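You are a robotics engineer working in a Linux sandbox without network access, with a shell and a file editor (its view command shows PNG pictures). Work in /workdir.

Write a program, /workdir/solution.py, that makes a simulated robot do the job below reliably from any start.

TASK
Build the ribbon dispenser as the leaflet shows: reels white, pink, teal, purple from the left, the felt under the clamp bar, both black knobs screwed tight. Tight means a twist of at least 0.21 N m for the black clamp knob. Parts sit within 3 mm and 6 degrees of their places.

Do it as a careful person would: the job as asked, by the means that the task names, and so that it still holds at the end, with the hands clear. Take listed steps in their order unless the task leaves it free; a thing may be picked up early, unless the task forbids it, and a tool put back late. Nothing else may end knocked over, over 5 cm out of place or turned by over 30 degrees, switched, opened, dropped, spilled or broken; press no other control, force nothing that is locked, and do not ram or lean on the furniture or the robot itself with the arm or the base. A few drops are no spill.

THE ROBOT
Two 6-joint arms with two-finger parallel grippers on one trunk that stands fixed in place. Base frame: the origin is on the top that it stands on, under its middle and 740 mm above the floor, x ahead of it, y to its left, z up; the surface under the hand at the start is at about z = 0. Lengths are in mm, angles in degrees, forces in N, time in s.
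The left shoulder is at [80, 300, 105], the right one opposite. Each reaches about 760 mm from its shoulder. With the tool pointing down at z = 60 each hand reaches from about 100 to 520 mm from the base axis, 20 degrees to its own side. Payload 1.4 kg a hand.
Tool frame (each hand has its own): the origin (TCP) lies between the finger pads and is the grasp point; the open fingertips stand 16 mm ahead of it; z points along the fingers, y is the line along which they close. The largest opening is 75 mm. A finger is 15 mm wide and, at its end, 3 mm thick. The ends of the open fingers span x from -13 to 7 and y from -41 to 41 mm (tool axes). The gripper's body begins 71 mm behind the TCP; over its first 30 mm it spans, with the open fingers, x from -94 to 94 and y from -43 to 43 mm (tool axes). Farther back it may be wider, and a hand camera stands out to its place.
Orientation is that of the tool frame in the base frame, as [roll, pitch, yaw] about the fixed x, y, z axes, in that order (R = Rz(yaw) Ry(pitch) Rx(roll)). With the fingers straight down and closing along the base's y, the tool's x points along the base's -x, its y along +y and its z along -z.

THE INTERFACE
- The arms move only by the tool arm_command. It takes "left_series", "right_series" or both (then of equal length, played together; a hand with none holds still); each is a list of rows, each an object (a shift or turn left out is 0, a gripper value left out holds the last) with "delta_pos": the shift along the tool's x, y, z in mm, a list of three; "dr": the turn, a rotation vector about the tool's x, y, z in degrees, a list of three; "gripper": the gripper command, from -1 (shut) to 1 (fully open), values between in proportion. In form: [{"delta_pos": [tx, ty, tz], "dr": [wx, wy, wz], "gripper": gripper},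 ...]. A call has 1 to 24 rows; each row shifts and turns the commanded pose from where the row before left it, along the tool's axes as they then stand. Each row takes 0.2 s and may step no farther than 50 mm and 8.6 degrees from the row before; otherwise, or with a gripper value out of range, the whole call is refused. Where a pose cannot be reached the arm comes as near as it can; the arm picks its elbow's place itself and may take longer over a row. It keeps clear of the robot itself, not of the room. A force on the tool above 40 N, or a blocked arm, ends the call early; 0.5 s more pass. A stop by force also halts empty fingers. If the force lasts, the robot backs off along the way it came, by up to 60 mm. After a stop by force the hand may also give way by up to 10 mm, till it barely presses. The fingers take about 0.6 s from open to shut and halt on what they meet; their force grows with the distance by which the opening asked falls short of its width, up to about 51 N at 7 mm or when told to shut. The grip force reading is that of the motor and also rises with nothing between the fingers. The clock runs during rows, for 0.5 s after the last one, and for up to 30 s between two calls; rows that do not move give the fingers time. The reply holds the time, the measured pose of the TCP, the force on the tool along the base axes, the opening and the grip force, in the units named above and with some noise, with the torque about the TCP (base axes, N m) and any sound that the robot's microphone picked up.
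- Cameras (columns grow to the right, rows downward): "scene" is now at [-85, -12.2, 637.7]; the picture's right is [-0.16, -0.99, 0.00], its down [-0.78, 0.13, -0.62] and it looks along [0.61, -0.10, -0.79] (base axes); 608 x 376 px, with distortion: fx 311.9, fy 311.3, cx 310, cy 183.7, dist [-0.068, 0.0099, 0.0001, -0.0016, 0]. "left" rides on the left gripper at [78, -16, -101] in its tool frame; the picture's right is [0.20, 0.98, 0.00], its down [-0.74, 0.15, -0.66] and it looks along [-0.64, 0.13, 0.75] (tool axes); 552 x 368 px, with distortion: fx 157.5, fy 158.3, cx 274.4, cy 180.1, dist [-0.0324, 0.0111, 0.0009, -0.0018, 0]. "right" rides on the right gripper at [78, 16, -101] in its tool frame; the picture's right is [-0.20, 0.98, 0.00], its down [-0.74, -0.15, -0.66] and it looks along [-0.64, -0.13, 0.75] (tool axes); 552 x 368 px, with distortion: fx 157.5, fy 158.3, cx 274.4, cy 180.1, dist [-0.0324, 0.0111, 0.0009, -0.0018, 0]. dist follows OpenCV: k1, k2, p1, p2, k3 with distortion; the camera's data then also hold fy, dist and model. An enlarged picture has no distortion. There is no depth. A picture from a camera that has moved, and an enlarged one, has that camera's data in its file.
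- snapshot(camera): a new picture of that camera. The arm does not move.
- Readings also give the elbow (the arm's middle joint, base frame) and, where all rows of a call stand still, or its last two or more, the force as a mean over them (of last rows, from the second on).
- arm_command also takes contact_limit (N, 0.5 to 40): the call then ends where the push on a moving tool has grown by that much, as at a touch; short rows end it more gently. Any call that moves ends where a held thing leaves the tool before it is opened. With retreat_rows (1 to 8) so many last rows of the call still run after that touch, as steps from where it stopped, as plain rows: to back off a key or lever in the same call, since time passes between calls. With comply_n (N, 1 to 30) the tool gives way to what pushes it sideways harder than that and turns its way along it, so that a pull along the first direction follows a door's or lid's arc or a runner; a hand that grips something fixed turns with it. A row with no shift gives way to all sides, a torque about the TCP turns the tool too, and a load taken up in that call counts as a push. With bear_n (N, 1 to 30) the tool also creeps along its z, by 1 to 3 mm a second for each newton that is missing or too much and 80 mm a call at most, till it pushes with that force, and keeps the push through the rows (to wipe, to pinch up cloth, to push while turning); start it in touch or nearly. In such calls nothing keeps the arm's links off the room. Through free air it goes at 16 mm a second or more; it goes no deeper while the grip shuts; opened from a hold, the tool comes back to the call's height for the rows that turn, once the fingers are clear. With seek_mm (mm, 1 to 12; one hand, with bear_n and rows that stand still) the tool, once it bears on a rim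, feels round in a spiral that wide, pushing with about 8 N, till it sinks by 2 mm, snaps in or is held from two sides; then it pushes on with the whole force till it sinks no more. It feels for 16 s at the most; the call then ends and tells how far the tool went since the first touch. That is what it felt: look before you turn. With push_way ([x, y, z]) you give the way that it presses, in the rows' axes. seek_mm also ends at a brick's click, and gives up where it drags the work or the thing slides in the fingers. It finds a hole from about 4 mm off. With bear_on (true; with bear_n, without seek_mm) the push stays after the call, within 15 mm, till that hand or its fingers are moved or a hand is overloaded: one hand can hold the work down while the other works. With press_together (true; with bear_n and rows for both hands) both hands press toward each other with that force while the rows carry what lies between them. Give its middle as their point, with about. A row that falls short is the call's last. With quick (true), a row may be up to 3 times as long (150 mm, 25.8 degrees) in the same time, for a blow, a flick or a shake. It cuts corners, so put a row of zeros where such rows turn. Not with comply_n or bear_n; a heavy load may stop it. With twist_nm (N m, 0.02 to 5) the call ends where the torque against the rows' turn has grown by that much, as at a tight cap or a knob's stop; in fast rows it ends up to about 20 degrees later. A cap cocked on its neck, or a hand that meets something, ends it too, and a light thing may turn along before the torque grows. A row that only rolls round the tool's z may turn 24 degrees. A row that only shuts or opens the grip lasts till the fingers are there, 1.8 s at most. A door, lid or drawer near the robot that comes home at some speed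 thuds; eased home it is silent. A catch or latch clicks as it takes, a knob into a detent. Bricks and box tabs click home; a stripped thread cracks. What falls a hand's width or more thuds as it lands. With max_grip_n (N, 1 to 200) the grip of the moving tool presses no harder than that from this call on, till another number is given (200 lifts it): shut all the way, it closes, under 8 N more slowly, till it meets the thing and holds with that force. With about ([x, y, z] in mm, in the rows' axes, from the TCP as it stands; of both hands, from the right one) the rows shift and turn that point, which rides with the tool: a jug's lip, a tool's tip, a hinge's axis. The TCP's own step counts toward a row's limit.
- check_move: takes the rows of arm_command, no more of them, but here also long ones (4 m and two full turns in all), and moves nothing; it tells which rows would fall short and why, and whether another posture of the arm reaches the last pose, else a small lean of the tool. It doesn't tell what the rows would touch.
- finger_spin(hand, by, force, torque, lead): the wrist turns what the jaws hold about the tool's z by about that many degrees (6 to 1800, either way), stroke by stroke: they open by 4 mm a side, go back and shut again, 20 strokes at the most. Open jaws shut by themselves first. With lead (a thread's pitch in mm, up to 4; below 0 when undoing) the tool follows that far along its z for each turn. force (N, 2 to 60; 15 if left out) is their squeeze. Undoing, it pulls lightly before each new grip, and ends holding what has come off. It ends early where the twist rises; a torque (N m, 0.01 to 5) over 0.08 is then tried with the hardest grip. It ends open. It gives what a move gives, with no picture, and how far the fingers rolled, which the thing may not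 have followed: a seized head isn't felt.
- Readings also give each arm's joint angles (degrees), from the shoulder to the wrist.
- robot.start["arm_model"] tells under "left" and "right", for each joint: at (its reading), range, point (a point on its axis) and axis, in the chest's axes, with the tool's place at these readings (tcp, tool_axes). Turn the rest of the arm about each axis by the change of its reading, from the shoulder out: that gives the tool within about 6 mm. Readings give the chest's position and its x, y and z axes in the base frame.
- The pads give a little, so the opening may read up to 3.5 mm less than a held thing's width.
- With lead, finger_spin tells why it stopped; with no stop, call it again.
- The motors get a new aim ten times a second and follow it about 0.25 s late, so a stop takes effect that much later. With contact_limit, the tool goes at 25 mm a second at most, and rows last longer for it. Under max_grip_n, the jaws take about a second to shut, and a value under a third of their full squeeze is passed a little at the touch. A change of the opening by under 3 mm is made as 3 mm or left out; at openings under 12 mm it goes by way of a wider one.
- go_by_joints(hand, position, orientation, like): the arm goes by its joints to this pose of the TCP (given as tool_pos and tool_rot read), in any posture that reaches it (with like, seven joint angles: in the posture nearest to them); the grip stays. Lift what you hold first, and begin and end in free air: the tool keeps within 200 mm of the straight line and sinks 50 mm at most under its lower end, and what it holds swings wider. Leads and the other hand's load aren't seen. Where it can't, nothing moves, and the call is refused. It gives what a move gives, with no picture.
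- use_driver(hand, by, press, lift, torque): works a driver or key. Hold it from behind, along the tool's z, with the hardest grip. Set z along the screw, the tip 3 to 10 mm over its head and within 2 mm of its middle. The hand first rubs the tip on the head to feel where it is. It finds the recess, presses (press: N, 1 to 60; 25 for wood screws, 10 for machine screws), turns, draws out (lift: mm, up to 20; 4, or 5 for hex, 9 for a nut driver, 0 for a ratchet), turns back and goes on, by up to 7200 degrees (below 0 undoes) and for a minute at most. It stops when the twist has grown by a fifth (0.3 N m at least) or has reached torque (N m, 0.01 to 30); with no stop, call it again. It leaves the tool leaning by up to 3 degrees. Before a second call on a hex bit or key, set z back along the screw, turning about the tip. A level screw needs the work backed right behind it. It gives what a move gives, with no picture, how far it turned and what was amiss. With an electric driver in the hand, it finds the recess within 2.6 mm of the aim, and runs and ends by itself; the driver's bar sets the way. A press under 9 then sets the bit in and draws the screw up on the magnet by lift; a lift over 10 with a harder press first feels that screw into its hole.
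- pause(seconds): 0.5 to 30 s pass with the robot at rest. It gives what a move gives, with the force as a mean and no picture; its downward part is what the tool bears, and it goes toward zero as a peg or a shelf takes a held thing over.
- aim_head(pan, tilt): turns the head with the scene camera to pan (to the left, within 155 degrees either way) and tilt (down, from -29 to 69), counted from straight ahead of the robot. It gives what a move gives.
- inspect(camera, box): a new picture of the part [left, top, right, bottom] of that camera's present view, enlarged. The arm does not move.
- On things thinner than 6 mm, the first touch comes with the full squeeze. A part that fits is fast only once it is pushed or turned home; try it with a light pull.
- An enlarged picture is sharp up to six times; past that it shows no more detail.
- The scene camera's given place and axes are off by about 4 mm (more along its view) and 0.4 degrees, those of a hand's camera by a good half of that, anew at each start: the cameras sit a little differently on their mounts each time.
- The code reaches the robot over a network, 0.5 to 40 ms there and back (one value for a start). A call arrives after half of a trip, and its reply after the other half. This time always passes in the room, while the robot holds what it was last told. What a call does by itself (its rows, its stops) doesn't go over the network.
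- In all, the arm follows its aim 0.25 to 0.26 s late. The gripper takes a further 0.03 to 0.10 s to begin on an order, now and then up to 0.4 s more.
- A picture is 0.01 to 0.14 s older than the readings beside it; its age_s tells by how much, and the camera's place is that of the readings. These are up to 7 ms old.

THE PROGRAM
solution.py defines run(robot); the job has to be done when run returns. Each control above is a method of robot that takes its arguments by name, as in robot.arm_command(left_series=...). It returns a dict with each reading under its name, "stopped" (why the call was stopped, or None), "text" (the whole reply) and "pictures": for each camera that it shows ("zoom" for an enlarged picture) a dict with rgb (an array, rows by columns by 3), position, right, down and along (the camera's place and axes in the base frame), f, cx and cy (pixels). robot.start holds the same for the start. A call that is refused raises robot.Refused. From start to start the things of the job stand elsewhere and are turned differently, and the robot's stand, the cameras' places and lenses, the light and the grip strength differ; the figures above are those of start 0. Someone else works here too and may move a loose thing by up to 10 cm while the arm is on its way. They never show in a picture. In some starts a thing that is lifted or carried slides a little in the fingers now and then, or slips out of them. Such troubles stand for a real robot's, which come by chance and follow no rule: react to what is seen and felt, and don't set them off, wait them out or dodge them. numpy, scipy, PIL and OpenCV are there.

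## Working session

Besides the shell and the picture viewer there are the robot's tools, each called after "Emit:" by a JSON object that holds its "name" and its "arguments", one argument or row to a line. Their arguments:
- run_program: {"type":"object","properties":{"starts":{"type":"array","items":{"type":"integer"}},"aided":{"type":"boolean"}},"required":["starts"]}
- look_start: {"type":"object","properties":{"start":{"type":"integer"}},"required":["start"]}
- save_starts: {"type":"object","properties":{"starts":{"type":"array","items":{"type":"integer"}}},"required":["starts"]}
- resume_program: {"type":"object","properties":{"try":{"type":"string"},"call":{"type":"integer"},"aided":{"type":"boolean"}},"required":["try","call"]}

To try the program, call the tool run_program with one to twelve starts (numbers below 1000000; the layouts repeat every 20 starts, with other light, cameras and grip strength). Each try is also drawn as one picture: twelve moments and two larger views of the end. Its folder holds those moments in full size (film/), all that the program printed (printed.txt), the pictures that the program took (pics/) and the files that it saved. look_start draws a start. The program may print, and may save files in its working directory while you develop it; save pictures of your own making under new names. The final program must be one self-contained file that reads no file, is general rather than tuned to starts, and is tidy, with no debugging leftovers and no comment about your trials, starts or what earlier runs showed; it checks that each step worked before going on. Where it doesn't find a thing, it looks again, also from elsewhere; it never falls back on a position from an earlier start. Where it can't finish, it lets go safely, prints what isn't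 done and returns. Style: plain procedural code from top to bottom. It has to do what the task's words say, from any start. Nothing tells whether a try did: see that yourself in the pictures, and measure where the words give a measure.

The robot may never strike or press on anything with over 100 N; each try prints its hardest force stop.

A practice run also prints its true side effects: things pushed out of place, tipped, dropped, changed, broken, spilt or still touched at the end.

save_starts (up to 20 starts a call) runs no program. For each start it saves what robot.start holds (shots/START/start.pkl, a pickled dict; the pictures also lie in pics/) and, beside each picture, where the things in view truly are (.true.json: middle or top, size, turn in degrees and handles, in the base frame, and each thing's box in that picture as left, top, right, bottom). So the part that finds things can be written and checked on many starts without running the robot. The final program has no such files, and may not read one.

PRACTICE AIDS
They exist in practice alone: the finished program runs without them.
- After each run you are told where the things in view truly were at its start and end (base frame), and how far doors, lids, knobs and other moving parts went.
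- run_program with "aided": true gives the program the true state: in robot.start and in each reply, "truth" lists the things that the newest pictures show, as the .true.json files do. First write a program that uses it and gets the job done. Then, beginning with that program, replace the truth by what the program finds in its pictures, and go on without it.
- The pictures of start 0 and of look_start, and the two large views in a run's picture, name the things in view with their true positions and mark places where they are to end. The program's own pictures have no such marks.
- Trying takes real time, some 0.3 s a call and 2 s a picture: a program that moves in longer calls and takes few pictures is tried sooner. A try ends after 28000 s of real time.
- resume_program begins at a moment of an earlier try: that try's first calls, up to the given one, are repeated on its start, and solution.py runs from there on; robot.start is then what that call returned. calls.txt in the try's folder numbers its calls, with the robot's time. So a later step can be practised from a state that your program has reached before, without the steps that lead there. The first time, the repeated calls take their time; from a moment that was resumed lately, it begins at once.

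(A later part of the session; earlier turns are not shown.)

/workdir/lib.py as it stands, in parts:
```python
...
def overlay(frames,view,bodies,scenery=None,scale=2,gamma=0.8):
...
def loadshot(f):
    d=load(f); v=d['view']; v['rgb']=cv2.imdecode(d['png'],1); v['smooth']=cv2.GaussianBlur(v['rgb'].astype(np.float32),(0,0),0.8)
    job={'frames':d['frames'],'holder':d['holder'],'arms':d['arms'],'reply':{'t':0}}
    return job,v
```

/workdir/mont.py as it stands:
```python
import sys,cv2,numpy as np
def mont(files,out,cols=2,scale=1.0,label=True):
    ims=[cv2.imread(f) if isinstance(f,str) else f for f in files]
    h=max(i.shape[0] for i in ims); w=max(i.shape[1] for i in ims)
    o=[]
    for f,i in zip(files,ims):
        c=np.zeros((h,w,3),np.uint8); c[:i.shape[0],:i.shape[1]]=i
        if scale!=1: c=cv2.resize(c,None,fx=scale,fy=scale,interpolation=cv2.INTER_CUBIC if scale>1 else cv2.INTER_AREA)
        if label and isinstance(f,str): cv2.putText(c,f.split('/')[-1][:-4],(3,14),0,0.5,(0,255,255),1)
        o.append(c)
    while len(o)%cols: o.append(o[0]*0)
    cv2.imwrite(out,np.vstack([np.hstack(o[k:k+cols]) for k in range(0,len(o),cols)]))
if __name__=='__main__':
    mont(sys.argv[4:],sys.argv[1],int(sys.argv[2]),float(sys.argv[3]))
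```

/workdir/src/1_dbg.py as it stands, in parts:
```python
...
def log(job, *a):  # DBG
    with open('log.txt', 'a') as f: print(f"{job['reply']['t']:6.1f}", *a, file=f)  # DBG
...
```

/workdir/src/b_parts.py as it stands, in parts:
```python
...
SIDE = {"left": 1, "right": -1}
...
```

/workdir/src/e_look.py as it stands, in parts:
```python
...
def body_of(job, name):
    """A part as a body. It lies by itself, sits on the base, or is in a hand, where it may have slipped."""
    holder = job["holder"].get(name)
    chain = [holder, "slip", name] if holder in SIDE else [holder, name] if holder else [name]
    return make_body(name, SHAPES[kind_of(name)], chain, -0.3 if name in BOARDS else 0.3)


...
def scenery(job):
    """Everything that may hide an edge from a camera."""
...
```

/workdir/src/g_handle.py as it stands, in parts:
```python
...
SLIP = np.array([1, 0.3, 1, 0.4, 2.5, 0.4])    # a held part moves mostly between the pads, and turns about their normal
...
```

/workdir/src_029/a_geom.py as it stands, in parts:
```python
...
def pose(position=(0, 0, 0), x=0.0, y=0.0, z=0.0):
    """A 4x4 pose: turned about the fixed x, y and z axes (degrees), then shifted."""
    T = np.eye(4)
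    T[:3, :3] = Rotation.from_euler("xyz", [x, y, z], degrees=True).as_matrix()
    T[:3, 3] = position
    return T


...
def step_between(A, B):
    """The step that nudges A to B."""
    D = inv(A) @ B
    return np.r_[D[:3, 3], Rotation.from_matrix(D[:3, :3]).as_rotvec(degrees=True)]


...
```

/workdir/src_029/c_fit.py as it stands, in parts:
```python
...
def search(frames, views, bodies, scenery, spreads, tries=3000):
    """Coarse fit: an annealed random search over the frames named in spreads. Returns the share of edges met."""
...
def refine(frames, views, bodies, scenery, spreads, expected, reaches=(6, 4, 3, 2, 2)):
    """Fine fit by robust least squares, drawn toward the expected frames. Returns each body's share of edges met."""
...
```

```bash
cd /workdir && python3 mont.py /tmp/m.png 2 1.3 runs/033_start67/o/217.jpg runs/033_start67/o/218.jpg runs/033_start67/o/220.jpg runs/033_start67/o/223.jpg; grep -n "MISHAP" runs/033_start67/log.txt; awk '$1>=680 && $1<=800' runs/033_start67/log.txt | grep -E "send|MISHAP|MISS|travel|grip|PLAN|FINAL" | cut -c1-150 | awk 'NR%4==0' | head -50
```

```text
1197: 782.9 MISHAP upright 5 met something
 683.3 MISS [ 6.16 -0.26  4.91 -2.5  -2.11 -0.5 ] 8.8 hover 0
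 687.7 MISS [ 6.26 -0.27  4.77 -2.56 -2.19 -0.54] 9.0 hover 0
 692.2 MISS [ 6.25 -0.25  4.48 -2.61 -1.74 -0.63] 8.9 hover 0
 698.9 send left 8 at [ 350.52 -110.29   96.97] lag [-120.22  -41.4  -142.59    4.61   26.66   -3.78] F [4.1, 3.6, 17.6] w 11.1  ["left joints allow a
 703.8 send left 8 at [ 349.82 -109.43   96.64] lag [-129.84  -41.8  -150.02    4.89   27.55   -4.24] F [2.4, 8.0, 18.2] w 11.1  ["left joints allow a
 708.7 send left 8 at [ 350.93 -110.94   96.46] lag [-139.66  -40.83 -157.17    6.2    29.76   -3.96] F [-0.3, 11.5, 19.0] w 11.1  ["left joints allow
 712.8 send left 4 at [ 349.98 -110.7    94.64] lag [-149.55  -39.36 -171.63    6.76   31.8    -3.99] F [2.1, 7.8, 25.6] w 11.2  ["left joints allow a
 717.8 MISS [ 7.54 -1.    3.26 -0.43 -1.    0.03] 10.8 hover 0
 722.7 MISS [ 7.53 -1.04  3.05 -0.24 -0.86  0.01] 10.8 hover 0
 727.6 MISS [ 7.43 -1.03  3.09 -0.45 -0.93  0.  ] 10.6 hover 0
 732.1 MISS [ 7.58 -0.66 12.87 -0.25 -0.61 -0.2 ] 13.2 dip 0
 739.6 send left 8 at [ 351.   -110.93   96.12] lag [-196.58  -39.02 -189.27    9.64   40.14   -4.36] F [-2.0, 5.5, 5.5] w 11.1  ["left joints allow a
 744.6 send left 8 at [ 350.87 -111.18   96.25] lag [-207.52  -38.35 -194.61   10.29   41.45   -4.09] F [-5.0, 9.5, 7.8] w 11.1  ["left joints allow a
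 749.5 send left 8 at [ 350.89 -110.81   96.15] lag [-218.76  -38.08 -200.12   10.87   43.16   -4.39] F [-2.3, 9.7, 10.9] w 11.1  ["left joints allow 
 753.9 send left 9 at [ 351.07 -111.03   96.86] lag [-219.06  -37.88 -200.22   10.88   43.14   -4.1 ] F [-0.2, 7.9, 10.9] w 11.1  ["left joints allow 
 758.8 MISS [ 7.73 -1.45  2.82 -0.54 -1.24  0.45] 11.1 hover 0
 763.6 MISS [ 7.39 -1.58  2.7  -0.6  -0.76  0.1 ] 10.6 hover 0
 768.5 MISS [ 7.73 -1.6   2.63 -0.38 -1.11  0.25] 11.1 hover 0
 775.1 send left 8 at [ 349.82 -110.55   94.89] lag [-262.5   -31.36 -216.36   13.87   48.95   -5.23] F [1.9, 10.2, 23.6] w 11.1  ["left joints allow 
 780.0 send left 8 at [ 350.45 -111.61   92.83] lag [-275.84  -30.32 -216.33   13.97   50.3    -5.07] F [1.4, 10.1, 25.1] w 11.1  ["left joints allow 
 784.7 send left 6 at [ 353.18 -110.26  140.44] lag [ 1.79  0.83 12.37 -1.07 -1.95  0.04] F [-4.3, 6.6, -3.9] w 11.1  ["left joints allow a turn about
 792.0 travel left z 148 135 clear 19.6 room 11.5
```

View /tmp/m.png

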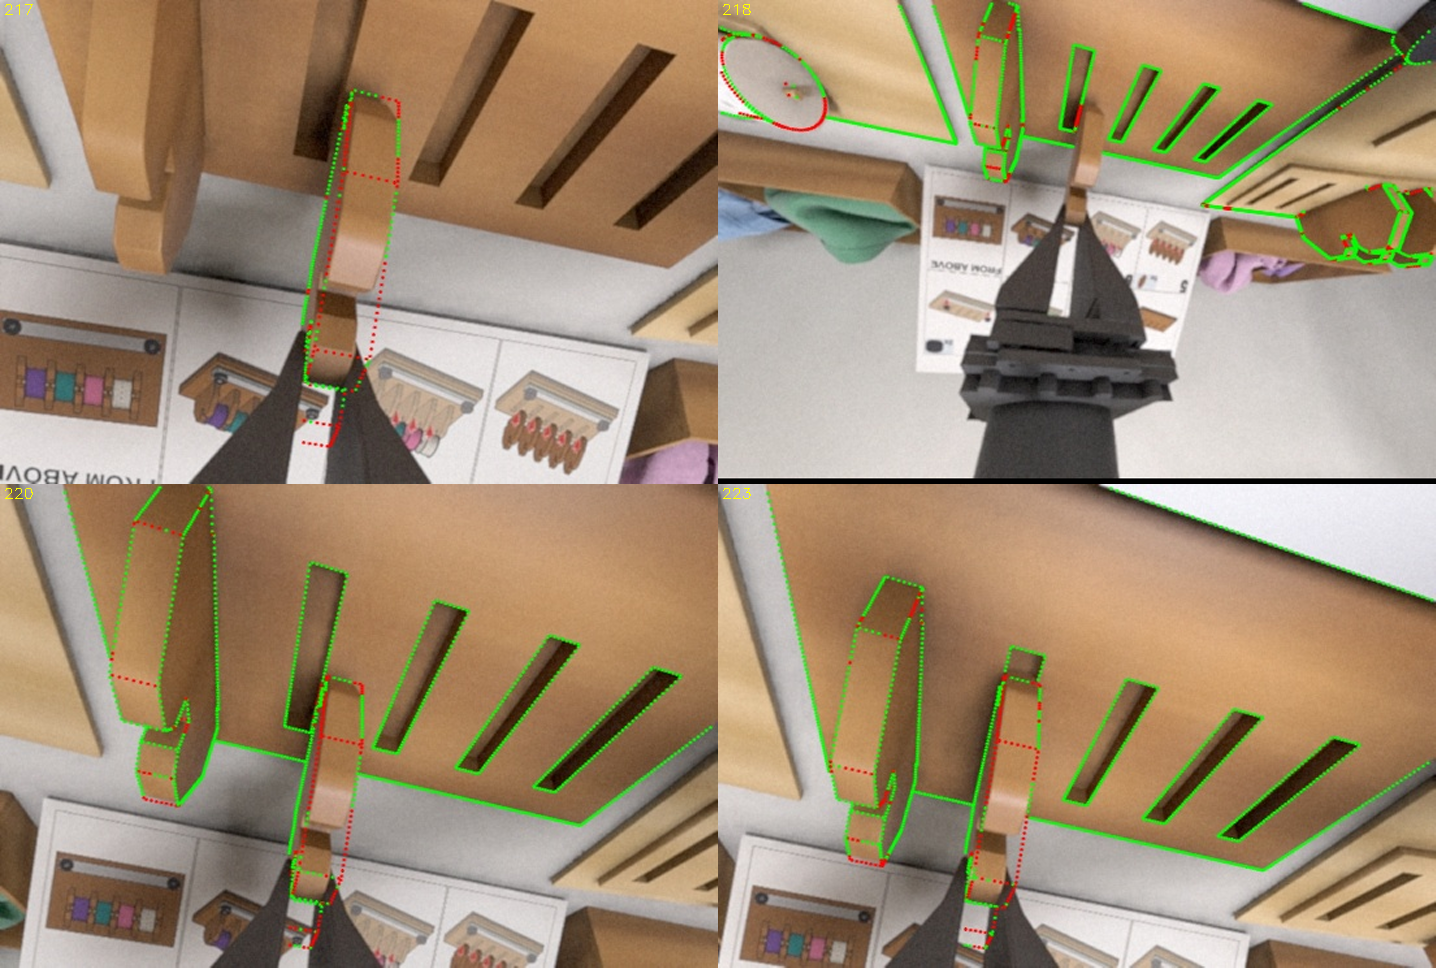

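```bash
cd /workdir && cat lib.py refit.py; grep -h "fit {'[a-z0-9 ]*': [0-9.]*} slip" runs/03[0-3]_*/log.txt runs/02[5-9]_*/log.txt | python3 -c "
import sys,re,collections,numpy as np
d=collections.defaultdict(list)
for l in sys.stdin:
    m=re.search(r\"fit {'([a-z]+)[ 0-9]*': ([0-9.]+)}\",l)
    k=m.group(1); k='reel' if k in ('white','pink','teal','purple') and k!='white' else k
    d[k].append(float(m.group(2)))
for k,v in d.items(): print(k,len(v),np.percentile(v,[0,1,3,10,25,50,90]).round(2), sorted(v)[:12])
"
```

```text
import glob,pickle,os,json,time
_src=''.join(open(f).read() for f in sorted(glob.glob('/workdir/src/*.py')))
exec(compile(_src,'all.py','exec'))
np.set_printoptions(precision=2,suppress=True,linewidth=200)
def overlay(frames,view,bodies,scenery=None,scale=2,gamma=0.8):
    im=(255*(view['rgb'][:,:,::-1]/255.)**gamma).astype(np.uint8); im=cv2.resize(im,None,fx=scale,fy=scale,interpolation=cv2.INTER_CUBIC)
    for b in bodies:
        px,n,w,_=visible_edges(frames,view,b,bodies if scenery is None else scenery)
        if not len(px): continue
        m,c=match_edges(view,px,n,2)
        for p,mm,cc in zip(px,m,c):
            q=tuple(int(v) for v in np.round(((p+0.5)*scale-0.5)*16))
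            cv2.circle(im,q,12,(0,255,0) if abs(mm)<1.3 and cc>0.15 else (0,0,255),-1,cv2.LINE_AA,4)
    return im
def load(f): return pickle.load(open(f,'rb'))
def readpose(r,h): return pose(r[h+'_tool_pos'],*r[h+'_tool_rot'])
def loadshot(f):
    d=load(f); v=d['view']; v['rgb']=cv2.imdecode(d['png'],1); v['smooth']=cv2.GaussianBlur(v['rgb'].astype(np.float32),(0,0),0.8)
    job={'frames':d['frames'],'holder':d['holder'],'arms':d['arms'],'reply':{'t':0}}
    return job,v
import sys,re,glob
from lib import *
def cases(kind,runs):
    for d in sorted(sum([glob.glob('runs/'+a+'*') for a in runs],[])):
        last=None; n=None
        for l in open(d+'/log.txt'):
            w=l.split()
            if len(w)<2: continue
            if w[1]=='shot': n=int(w[2])
            if w[1]=='PLAN': name=w[2]; last=None; tilt=re.search(r'(left|right) tilt (\d+)',l)
            if w[1]=='MISS' and w[-2]=='lower': last=n
            if w[1]=='FINAL' and last and name==kind:
                yield d,last,int(tilt.group(2)); last=None
def variant(job,view,hand,name,how):
    F={'slip':np.eye(4),**job['frames']}; job={**job,'frames':F}; others=scenery(job); built=built_up(job)
    sp={hand:FINE,'slip':SLIP}
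    if how=='nostrips': built=[n for n in built if n not in THICKNESS]
    if how=='nofelt': built=[n for n in built if n!='felt']
    if how=='baseonly': built=['base']
    if how=='nominal':
        built=[n for n in built if n!='felt']; F['bar']=pose((STUD_X,0,29)); sp['bar']=(0.5,0.5,0.3,0.1,0.3,0.2)
    if how=='nominalall':
        built=[n for n in built if n!='felt']; F['bar']=pose((STUD_X,0,29)); sp['bar']=(0.5,0.5,0.3,0.1,0.3,0.2)
        for n in built:
            if n.startswith('up'): F[n][2,3]=12; sp[n]=(0.4,0.3,0.1,1,0.5,0.4)
            if n.startswith('kn'): F[n]=pose((STUD_X,np.sign(F[n][1,3])*STUD_Y,37)); sp[n]=(0.3,0.3,0.3,0.5,0.5,0.1)
    sp={k:np.array(v,float) for k,v in sp.items()}; exp=dict(F)
    for _ in range(3):
        exp[hand]=F[hand]; exp['slip']=F['slip']
        refine(F,[view],[body_of(job,n) for n in built+[name]],others,sp,exp,(3,2))
    T=inv(F['base'])@place_of(job,name)
    seat=min((s for k,s in STEPS if k==kind),key=lambda s:np.linalg.norm(s[:3,3]-T[:3,3]))
    return T[:3,3]-seat[:3,3]
kind=sys.argv[1]; hows=sys.argv[2].split(',')
R=[];tl=[]
for d,n,tilt in cases(kind,sys.argv[3:]):
    job,view=loadshot(f'{d}/o/{n:03d}.pkl')
    (name,hand),=[(k,v) for k,v in job['holder'].items() if v in SIDE]
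    first=not any(k.startswith('up') and v=='base' for k,v in job['holder'].items())
    if kind=='upright' and not first and tilt==25 and n%3: continue
    r=[variant(job,view,hand,name,h) for h in hows]; R.append(r); tl.append(first)
    if max(abs(x[0]) for x in r)>0.8: print(d[-11:],n,tilt,first,*r)
R=np.array(R); tl=np.array(tl)
for m in (tl,~tl):
    if m.any():
        print(m.sum())
        for i,h in enumerate(hows): print(h,'mean',R[m,i].mean(0),'sd',R[m,i].std(0))
felt 50 [0.55 0.55 0.72 0.93 0.95 0.96 1.  ] [0.55, 0.56, 0.89, 0.91, 0.93, 0.93, 0.93, 0.94, 0.94, 0.94, 0.95, 0.95]
bar 43 [0.93 0.94 0.95 0.97 0.99 0.99 1.  ] [0.93, 0.95, 0.95, 0.96, 0.97, 0.97, 0.97, 0.98, 0.98, 0.98, 0.99, 0.99]
knob 88 [0.74 0.77 0.78 0.81 0.85 0.9  0.97] [0.74, 0.78, 0.78, 0.78, 0.79, 0.8, 0.8, 0.8, 0.81, 0.81, 0.81, 0.82]
upright 216 [0.   0.56 0.77 0.82 0.85 0.87 0.9 ] [0.0, 0.0, 0.55, 0.63, 0.72, 0.76, 0.76, 0.78, 0.79, 0.79, 0.8, 0.8]
white 34 [0.9  0.91 0.92 0.93 0.95 0.96 0.99] [0.9, 0.92, 0.92, 0.93, 0.94, 0.94, 0.94, 0.95, 0.95, 0.95, 0.95, 0.95]
reel 107 [0.91 0.92 0.94 0.94 0.96 0.97 0.99] [0.91, 0.92, 0.93, 0.94, 0.94, 0.94, 0.94, 0.94, 0.94, 0.94, 0.94, 0.94]
```

```bash
cd /workdir && export OMP_NUM_THREADS=1 OPENBLAS_NUM_THREADS=1; grep "fit {'[a-z0-9 ]*': 0\.[0-7][0-9]*} slip" runs/03[0-3]_*/log.txt runs/02[0-9]_*/log.txt | grep -v "0\.7[5-9]" | cut -c1-170; cat > sl2.py <<'E'
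from lib import *
import sys
for f in sys.argv[1:]:
    job,view=loadshot(f); job['done']={}
    (name,hand),=[(k,v) for k,v in job['holder'].items() if v in SIDE]
    others=scenery(job); ims=[]
    for sp in [2.5*SLIP,6*SLIP,np.array([10,0.7,10,1,20,1.]),np.array([15,0.7,15,1,30,1.])]:
        F=dict(job['frames']); F['slip']=np.eye(4); exp=dict(F); t=time.time()
        s=search(F,[view],[body_of(job,name)],others,{'slip':sp})
        met,_=refine(F,[view],[body_of(job,name)],others,{'slip':sp},exp)
        print(f,sp,round(s,2),met,step_between(pose(),F['slip']),round(time.time()-t,2))
        ims.append(overlay(F,view,[body_of(job,name)],others,1))
    cv2.imwrite('/tmp/m.png',np.vstack([np.hstack(ims[:2]),np.hstack(ims[2:])]))
E
python3 sl2.py runs/033_start67/o/217.pkl
```

```text
runs/031_start65/log.txt: 732.7 fit {'upright 4': 0.0} slip: [0. 0. 0. 0. 0. 0.] +-[ 6.   1.8  6.   2.4 15.   2.4]
runs/033_start65/log.txt: 322.4 fit {'knob 1': 0.74} slip: [ 0.23 -0.11  0.43  0.31 -0.13 -0.01] +-[0.37 0.16 0.56 0.69 0.7  1.  ]
runs/033_start67/log.txt: 640.8 fit {'upright 5': 0.55} slip: [-3.17 -0.53  1.64 -1.17 -7.15 -0.36] +-[0.51 0.25 1.69 0.22 1.22 0.29]
runs/033_start67/log.txt: 801.0 fit {'upright 5': 0.63} slip: [ 7.93  0.09  2.38  0.46  5.11 -0.64] +-[0.52 0.22 1.55 0.19 1.22 0.24]
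runs/026_start42/log.txt:  44.1 fit {'felt': 0.56} slip: [ 0.62  0.09  0.91 -0.06  1.58 -0.43] +-[1.1  0.31 0.87 0.97 0.57 0.23]
runs/026_start42/log.txt:  48.2 fit {'felt': 0.55} slip: [ 0.23  0.19  0.09 -0.07  2.37 -0.11] +-[2.42 0.3  0.9  0.97 0.52 0.22]
runs/026_start49/log.txt: 638.3 fit {'upright 5': 0.72} slip: [ 7.12 -0.16  3.48  0.67 -7.92  0.38] +-[0.18 0.21 0.93 0.19 0.63 0.22]
runs/033_start67/o/217.pkl [2.5  0.75 2.5  1.   6.25 1.  ] 0.44 {'upright 5': np.float64(0.5430291330784652)} [-2.34 -0.63  1.27 -1.35 -8.22 -0.36] 0.12
runs/033_start67/o/217.pkl [ 6.   1.8  6.   2.4 15.   2.4] 0.49 {'upright 5': np.float64(0.6452852852252401)} [ -0.62   0.15   7.51  -0.76 -15.72   0.34] 0.06
runs/033_start67/o/217.pkl [10.   0.7 10.   1.  20.   1. ] 0.5 {'upright 5': np.float64(0.6429002729010403)} [  0.31   0.58  12.24  -0.55 -18.27   0.54] 0.06
runs/033_start67/o/217.pkl [15.   0.7 15.   1.  30.   1. ] 0.46 {'upright 5': np.float64(0.6034042181955461)} [-13.99   0.8   30.65  -0.74  16.61   0.64] 0.06
```

View /tmp/m.png

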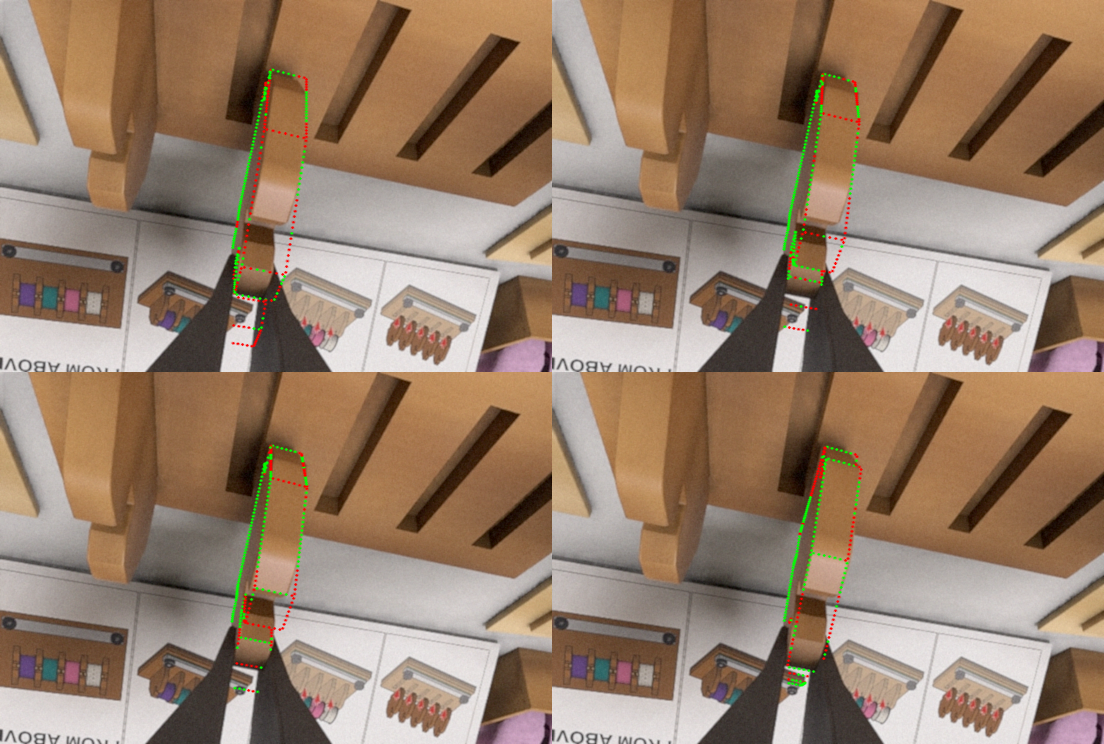

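```bash
cd /workdir && export OMP_NUM_THREADS=1 OPENBLAS_NUM_THREADS=1; cat > sl2.py <<'E'
from lib import *
import sys
for f in sys.argv[1:]:
    job,view=loadshot(f); job['done']={}
    (name,hand),=[(k,v) for k,v in job['holder'].items() if v in SIDE]
    others=scenery(job); ims=[]; res=[]; t=time.time()
    down=-job['frames'][hand][2,:3]; down[1]=0
    print('down',down)
    for d in (0,10,20,30):
      for a in (0,-14,14,-28,28):
        F=dict(job['frames']); F['slip']=pose(d*down,y=a); exp=dict(F); sp=np.array([5,0.6,5,1,8,1.])
        s=search(F,[view],[body_of(job,name)],others,{'slip':sp})
        met,_=refine(F,[view],[body_of(job,name)],others,{'slip':sp},exp)
        res.append((met[name],s,d,a,F))
    res.sort(key=lambda r:-r[0])
    for m,s,d,a,F in res[:6]:
        print(f,d,a,round(s,2),round(m,2),step_between(pose(),F['slip']))
        ims.append(overlay(F,view,[body_of(job,name)],others,1))
    print(time.time()-t)
    cv2.imwrite('/tmp/m.png',np.vstack([np.hstack(ims[:2]),np.hstack(ims[2:4])]))
E
python3 sl2.py runs/026_start49/o/$(grep -A1 "638.3 fit {'upright 5'" runs/026_start49/log.txt | awk '/shot/{printf "%03d",$3}').pkl runs/033_start67/o/217.pkl
```

```text
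down [0.5  0.   0.87]
runs/026_start49/o/190.pkl 30 0 0.65 0.92 [  8.46  -1.01  10.61   0.08 -11.92  -0.17]
runs/026_start49/o/190.pkl 20 0 0.67 0.91 [  8.87  -0.83   9.09   0.23 -12.85  -0.14]
runs/026_start49/o/190.pkl 0 -28 0.66 0.9 [  9.28  -0.65   7.73   0.37 -13.77  -0.14]
runs/026_start49/o/190.pkl 30 -14 0.65 0.9 [  8.76  -0.88   9.54   0.19 -12.6   -0.16]
runs/026_start49/o/190.pkl 10 -14 0.74 0.9 [  9.16  -0.71   8.12   0.33 -13.49  -0.14]
runs/026_start49/o/190.pkl 10 -28 0.64 0.9 [  9.21  -0.69   7.98   0.34 -13.6   -0.14]
1.2822184562683105
down [0.46 0.   0.89]
runs/033_start67/o/217.pkl 20 -28 0.65 0.92 [  6.16   0.54  15.77  -0.76 -27.28   0.95]
runs/033_start67/o/217.pkl 30 -28 0.6 0.92 [  6.01   0.58  16.14  -0.75 -27.12   0.94]
runs/033_start67/o/217.pkl 10 -28 0.65 0.92 [  6.35   0.48  15.27  -0.8  -27.47   0.94]
runs/033_start67/o/217.pkl 0 -28 0.65 0.9 [  6.64   0.38  14.54  -0.85 -27.74   0.93]
runs/033_start67/o/217.pkl 10 -14 0.6 0.86 [  6.06   0.26  13.21  -0.92 -26.61   0.86]
runs/033_start67/o/217.pkl 0 -14 0.58 0.85 [  6.62   0.09  11.86  -1.02 -27.15   0.83]
1.193049669265747
```

View /tmp/m.png

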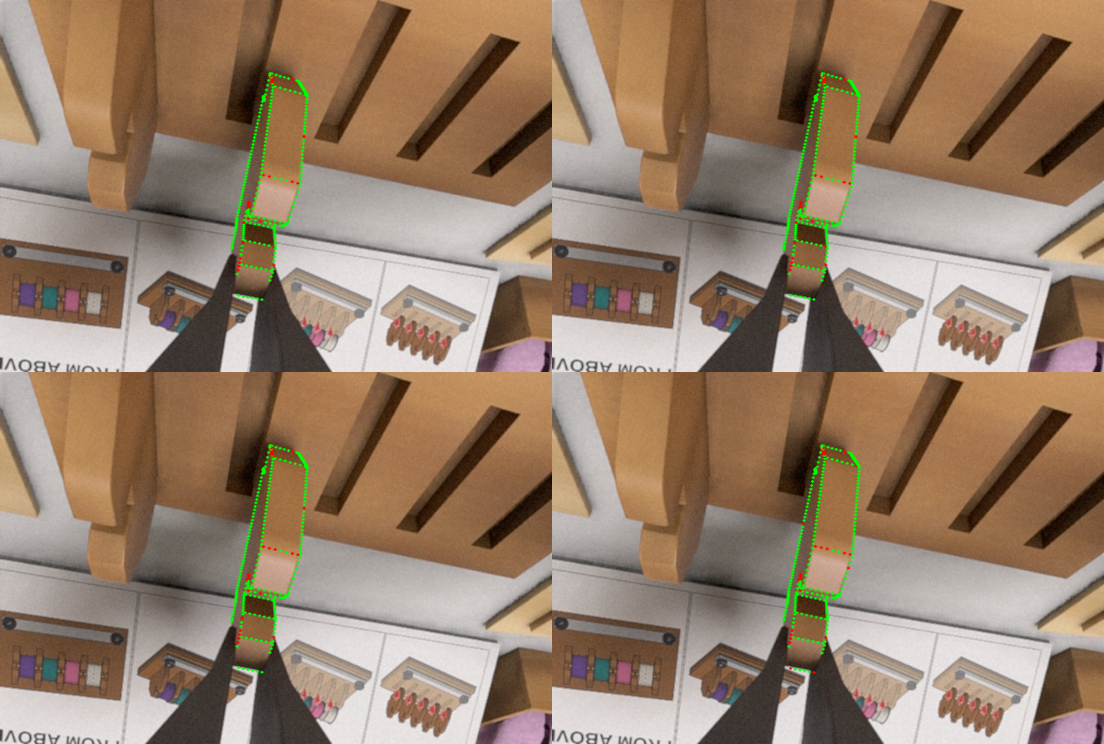

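```bash
cd /workdir && cat ed.py; python3 - <<'E'
import re,glob,numpy as np,collections
L=[];W=collections.defaultdict(list)
for f in glob.glob('runs/03[123]_*/log.txt')+glob.glob('runs/02[56]_*/log.txt'):
    held=None
    for l in open(f):
        m=re.search(r'send .* lag \[([^\]]*)\]',l)
        if m and '033_start67' not in f:
            n=int(l.split()[3]); v=np.array(m.group(1).split(),float)
            if n<=24: L.append((np.linalg.norm(v[:3]),f,l[:130]))
        if ' PLAN ' in l:
            w=l.split(); held=w[2] if w[2] not in('knob','upright') else w[2]+' '+w[3]
        if ' fit ' in l and 'slip' in l and "'base'" in l:
            m=re.search(r"'%s': ([0-9.]+)}"%held,l)
            if m and '033_start67' not in f: W[held.split()[0]].append(float(m.group(1)))
print(np.percentile([x[0] for x in L],[50,90,99,99.9,100]))
for x in sorted(L)[-6:]: print(x)
for k,v in W.items(): print(k,len(v),np.percentile(v,[0,1,3,10,50]).round(2))
E
grep -B8 -A6 "732.7 fit {'upright 4'" runs/031_start65/log.txt | cut -c1-170
```

```text
def sub(path, old, new, n=1):
    path='/workdir/src/'+path if '/' not in path else path
    s=open(path).read()
    assert s.count(old)>=1, (path, old)
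    assert n!=1 or s.count(old)==1, (path, old, s.count(old))
    open(path,'w').write(s.replace(old,new))
def between(path, a, b, new):
    path='/workdir/src/'+path
    s=open(path).read(); i=s.index(a); j=s.index(b,i) if b else len(s)
    open(path,'w').write(s[:i]+new+s[j:])
[  3.52142017   7.69480342  15.23196808 105.37254552 212.08041729]
(np.float64(110.2730220860932), 'runs/025_start30/log.txt', ' 166.1 send left 15 at [252.53 -91.77  49.77] lag [-32.56  76.13 -72.83  19.77   8.75   2.6 ] F [0.5, -2.7, 13.3] w 21.7  ["left j')
(np.float64(127.85456307852293), 'runs/025_start30/log.txt', ' 170.7 send left 15 at [ 254.9  -100.93   58.46] lag [-36.23  88.08 -85.3   23.66  10.44   3.3 ] F [-0.8, -0.3, -0.5] w 21.7 stopp')
(np.float64(191.5814223770144), 'runs/026_start49/log.txt', ' 151.4 send left 15 at [288.39 107.65  88.87] lag [ -32.58 -188.69   -6.17    0.02    2.23   -0.94] F [1.0, -2.6, 0.9] w 0.0 stopp')
(np.float64(211.748906490683), 'runs/025_start29/log.txt', " 294.5 send right 17 at [324.41 -94.24 101.01] lag [ 115.04 -175.43  -28.77    8.13   -3.97   74.67] F [3.3, 4.1, 1.8] w 45.0  ['r")
(np.float64(211.9543285710391), 'runs/025_start29/log.txt', " 296.9 send right 17 at [324.11 -94.14 100.7 ] lag [ 115.34 -175.53  -28.47    8.13   -3.97   74.57] F [1.3, 1.1, 0.4] w 45.0  ['r")
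(np.float64(212.0804172949497), 'runs/025_start29/log.txt', " 291.9 send right 23 at [324.41 -93.84 101.01] lag [ 115.04 -175.83  -28.77    7.92   -4.05   74.86] F [1.9, 4.1, 0.6] w 45.0  ['r")
felt 650 [0.51 0.66 0.69 0.74 0.94]
bar 130 [0.89 0.9  0.91 0.92 0.95]
knob 186 [0.78 0.82 0.86 0.9  0.95]
upright 738 [0.   0.77 0.79 0.81 0.87]
white 125 [0.82 0.84 0.87 0.89 0.94]
pink 329 [0.87 0.89 0.91 0.92 0.95]
teal 104 [0.78 0.82 0.83 0.87 0.93]
purple 111 [0.86 0.88 0.88 0.9  0.94]
 726.5 send left 9 at [ 358.17 -145.87   80.49] lag [ 5.5   1.37 56.92 -4.28 -7.15  2.88] F [1.1, -7.0, 3.8] w 11.2  ["left joints allow a turn about the tool's z of: [17
 726.5 fit {'base': 0.98, 'felt': 0.0, 'bar': 1.0, 'knob 1': 0.9, 'knob 2': 0.0, 'upright 4': 0.82} left: [ 0.38 -0.39 -0.   -0.07  0.11 -0.06] +-[0.24 0.49 0.35 0.23 0.1
 726.5    shot 50
 726.5 MISS [-3.91 -1.08 -5.79  0.27  1.03 -0.97] 5.6 hover 0
 726.5 TRIAL (2.5, 0) [-1.41 -1.08 10.71  0.27  1.03 -0.97]
 732.7 SEEK 6.2 moved [ 3.6   1.8  -8.9  -0.73 -3.72  1.78] F [0.7, -2.6, 0.6] stopped in row 2 (left hand): it sank and bears again, or is held from two sides; the comma
 732.7 fit {'base': 0.0, 'felt': 0.0, 'bar': 0.0, 'knob 1': 0.0, 'knob 2': 0.0, 'upright 4': 0.0} left: [ 0.  0.  0. -0. -0.  0.] +-[2.  2.  2.  0.5 0.5 0.5] slip: [0. 0.
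 732.7    shot 51
 732.7 fit {'upright 4': 0.0} slip: [0. 0. 0. 0. 0. 0.] +-[2.5  0.75 2.5  1.   6.25 1.  ]
 732.7    shot 52
 732.7 fit {'upright 4': 0.0} slip: [0. 0. 0. 0. 0. 0.] +-[ 6.   1.8  6.   2.4 15.   2.4]
 732.7    shot 53
```

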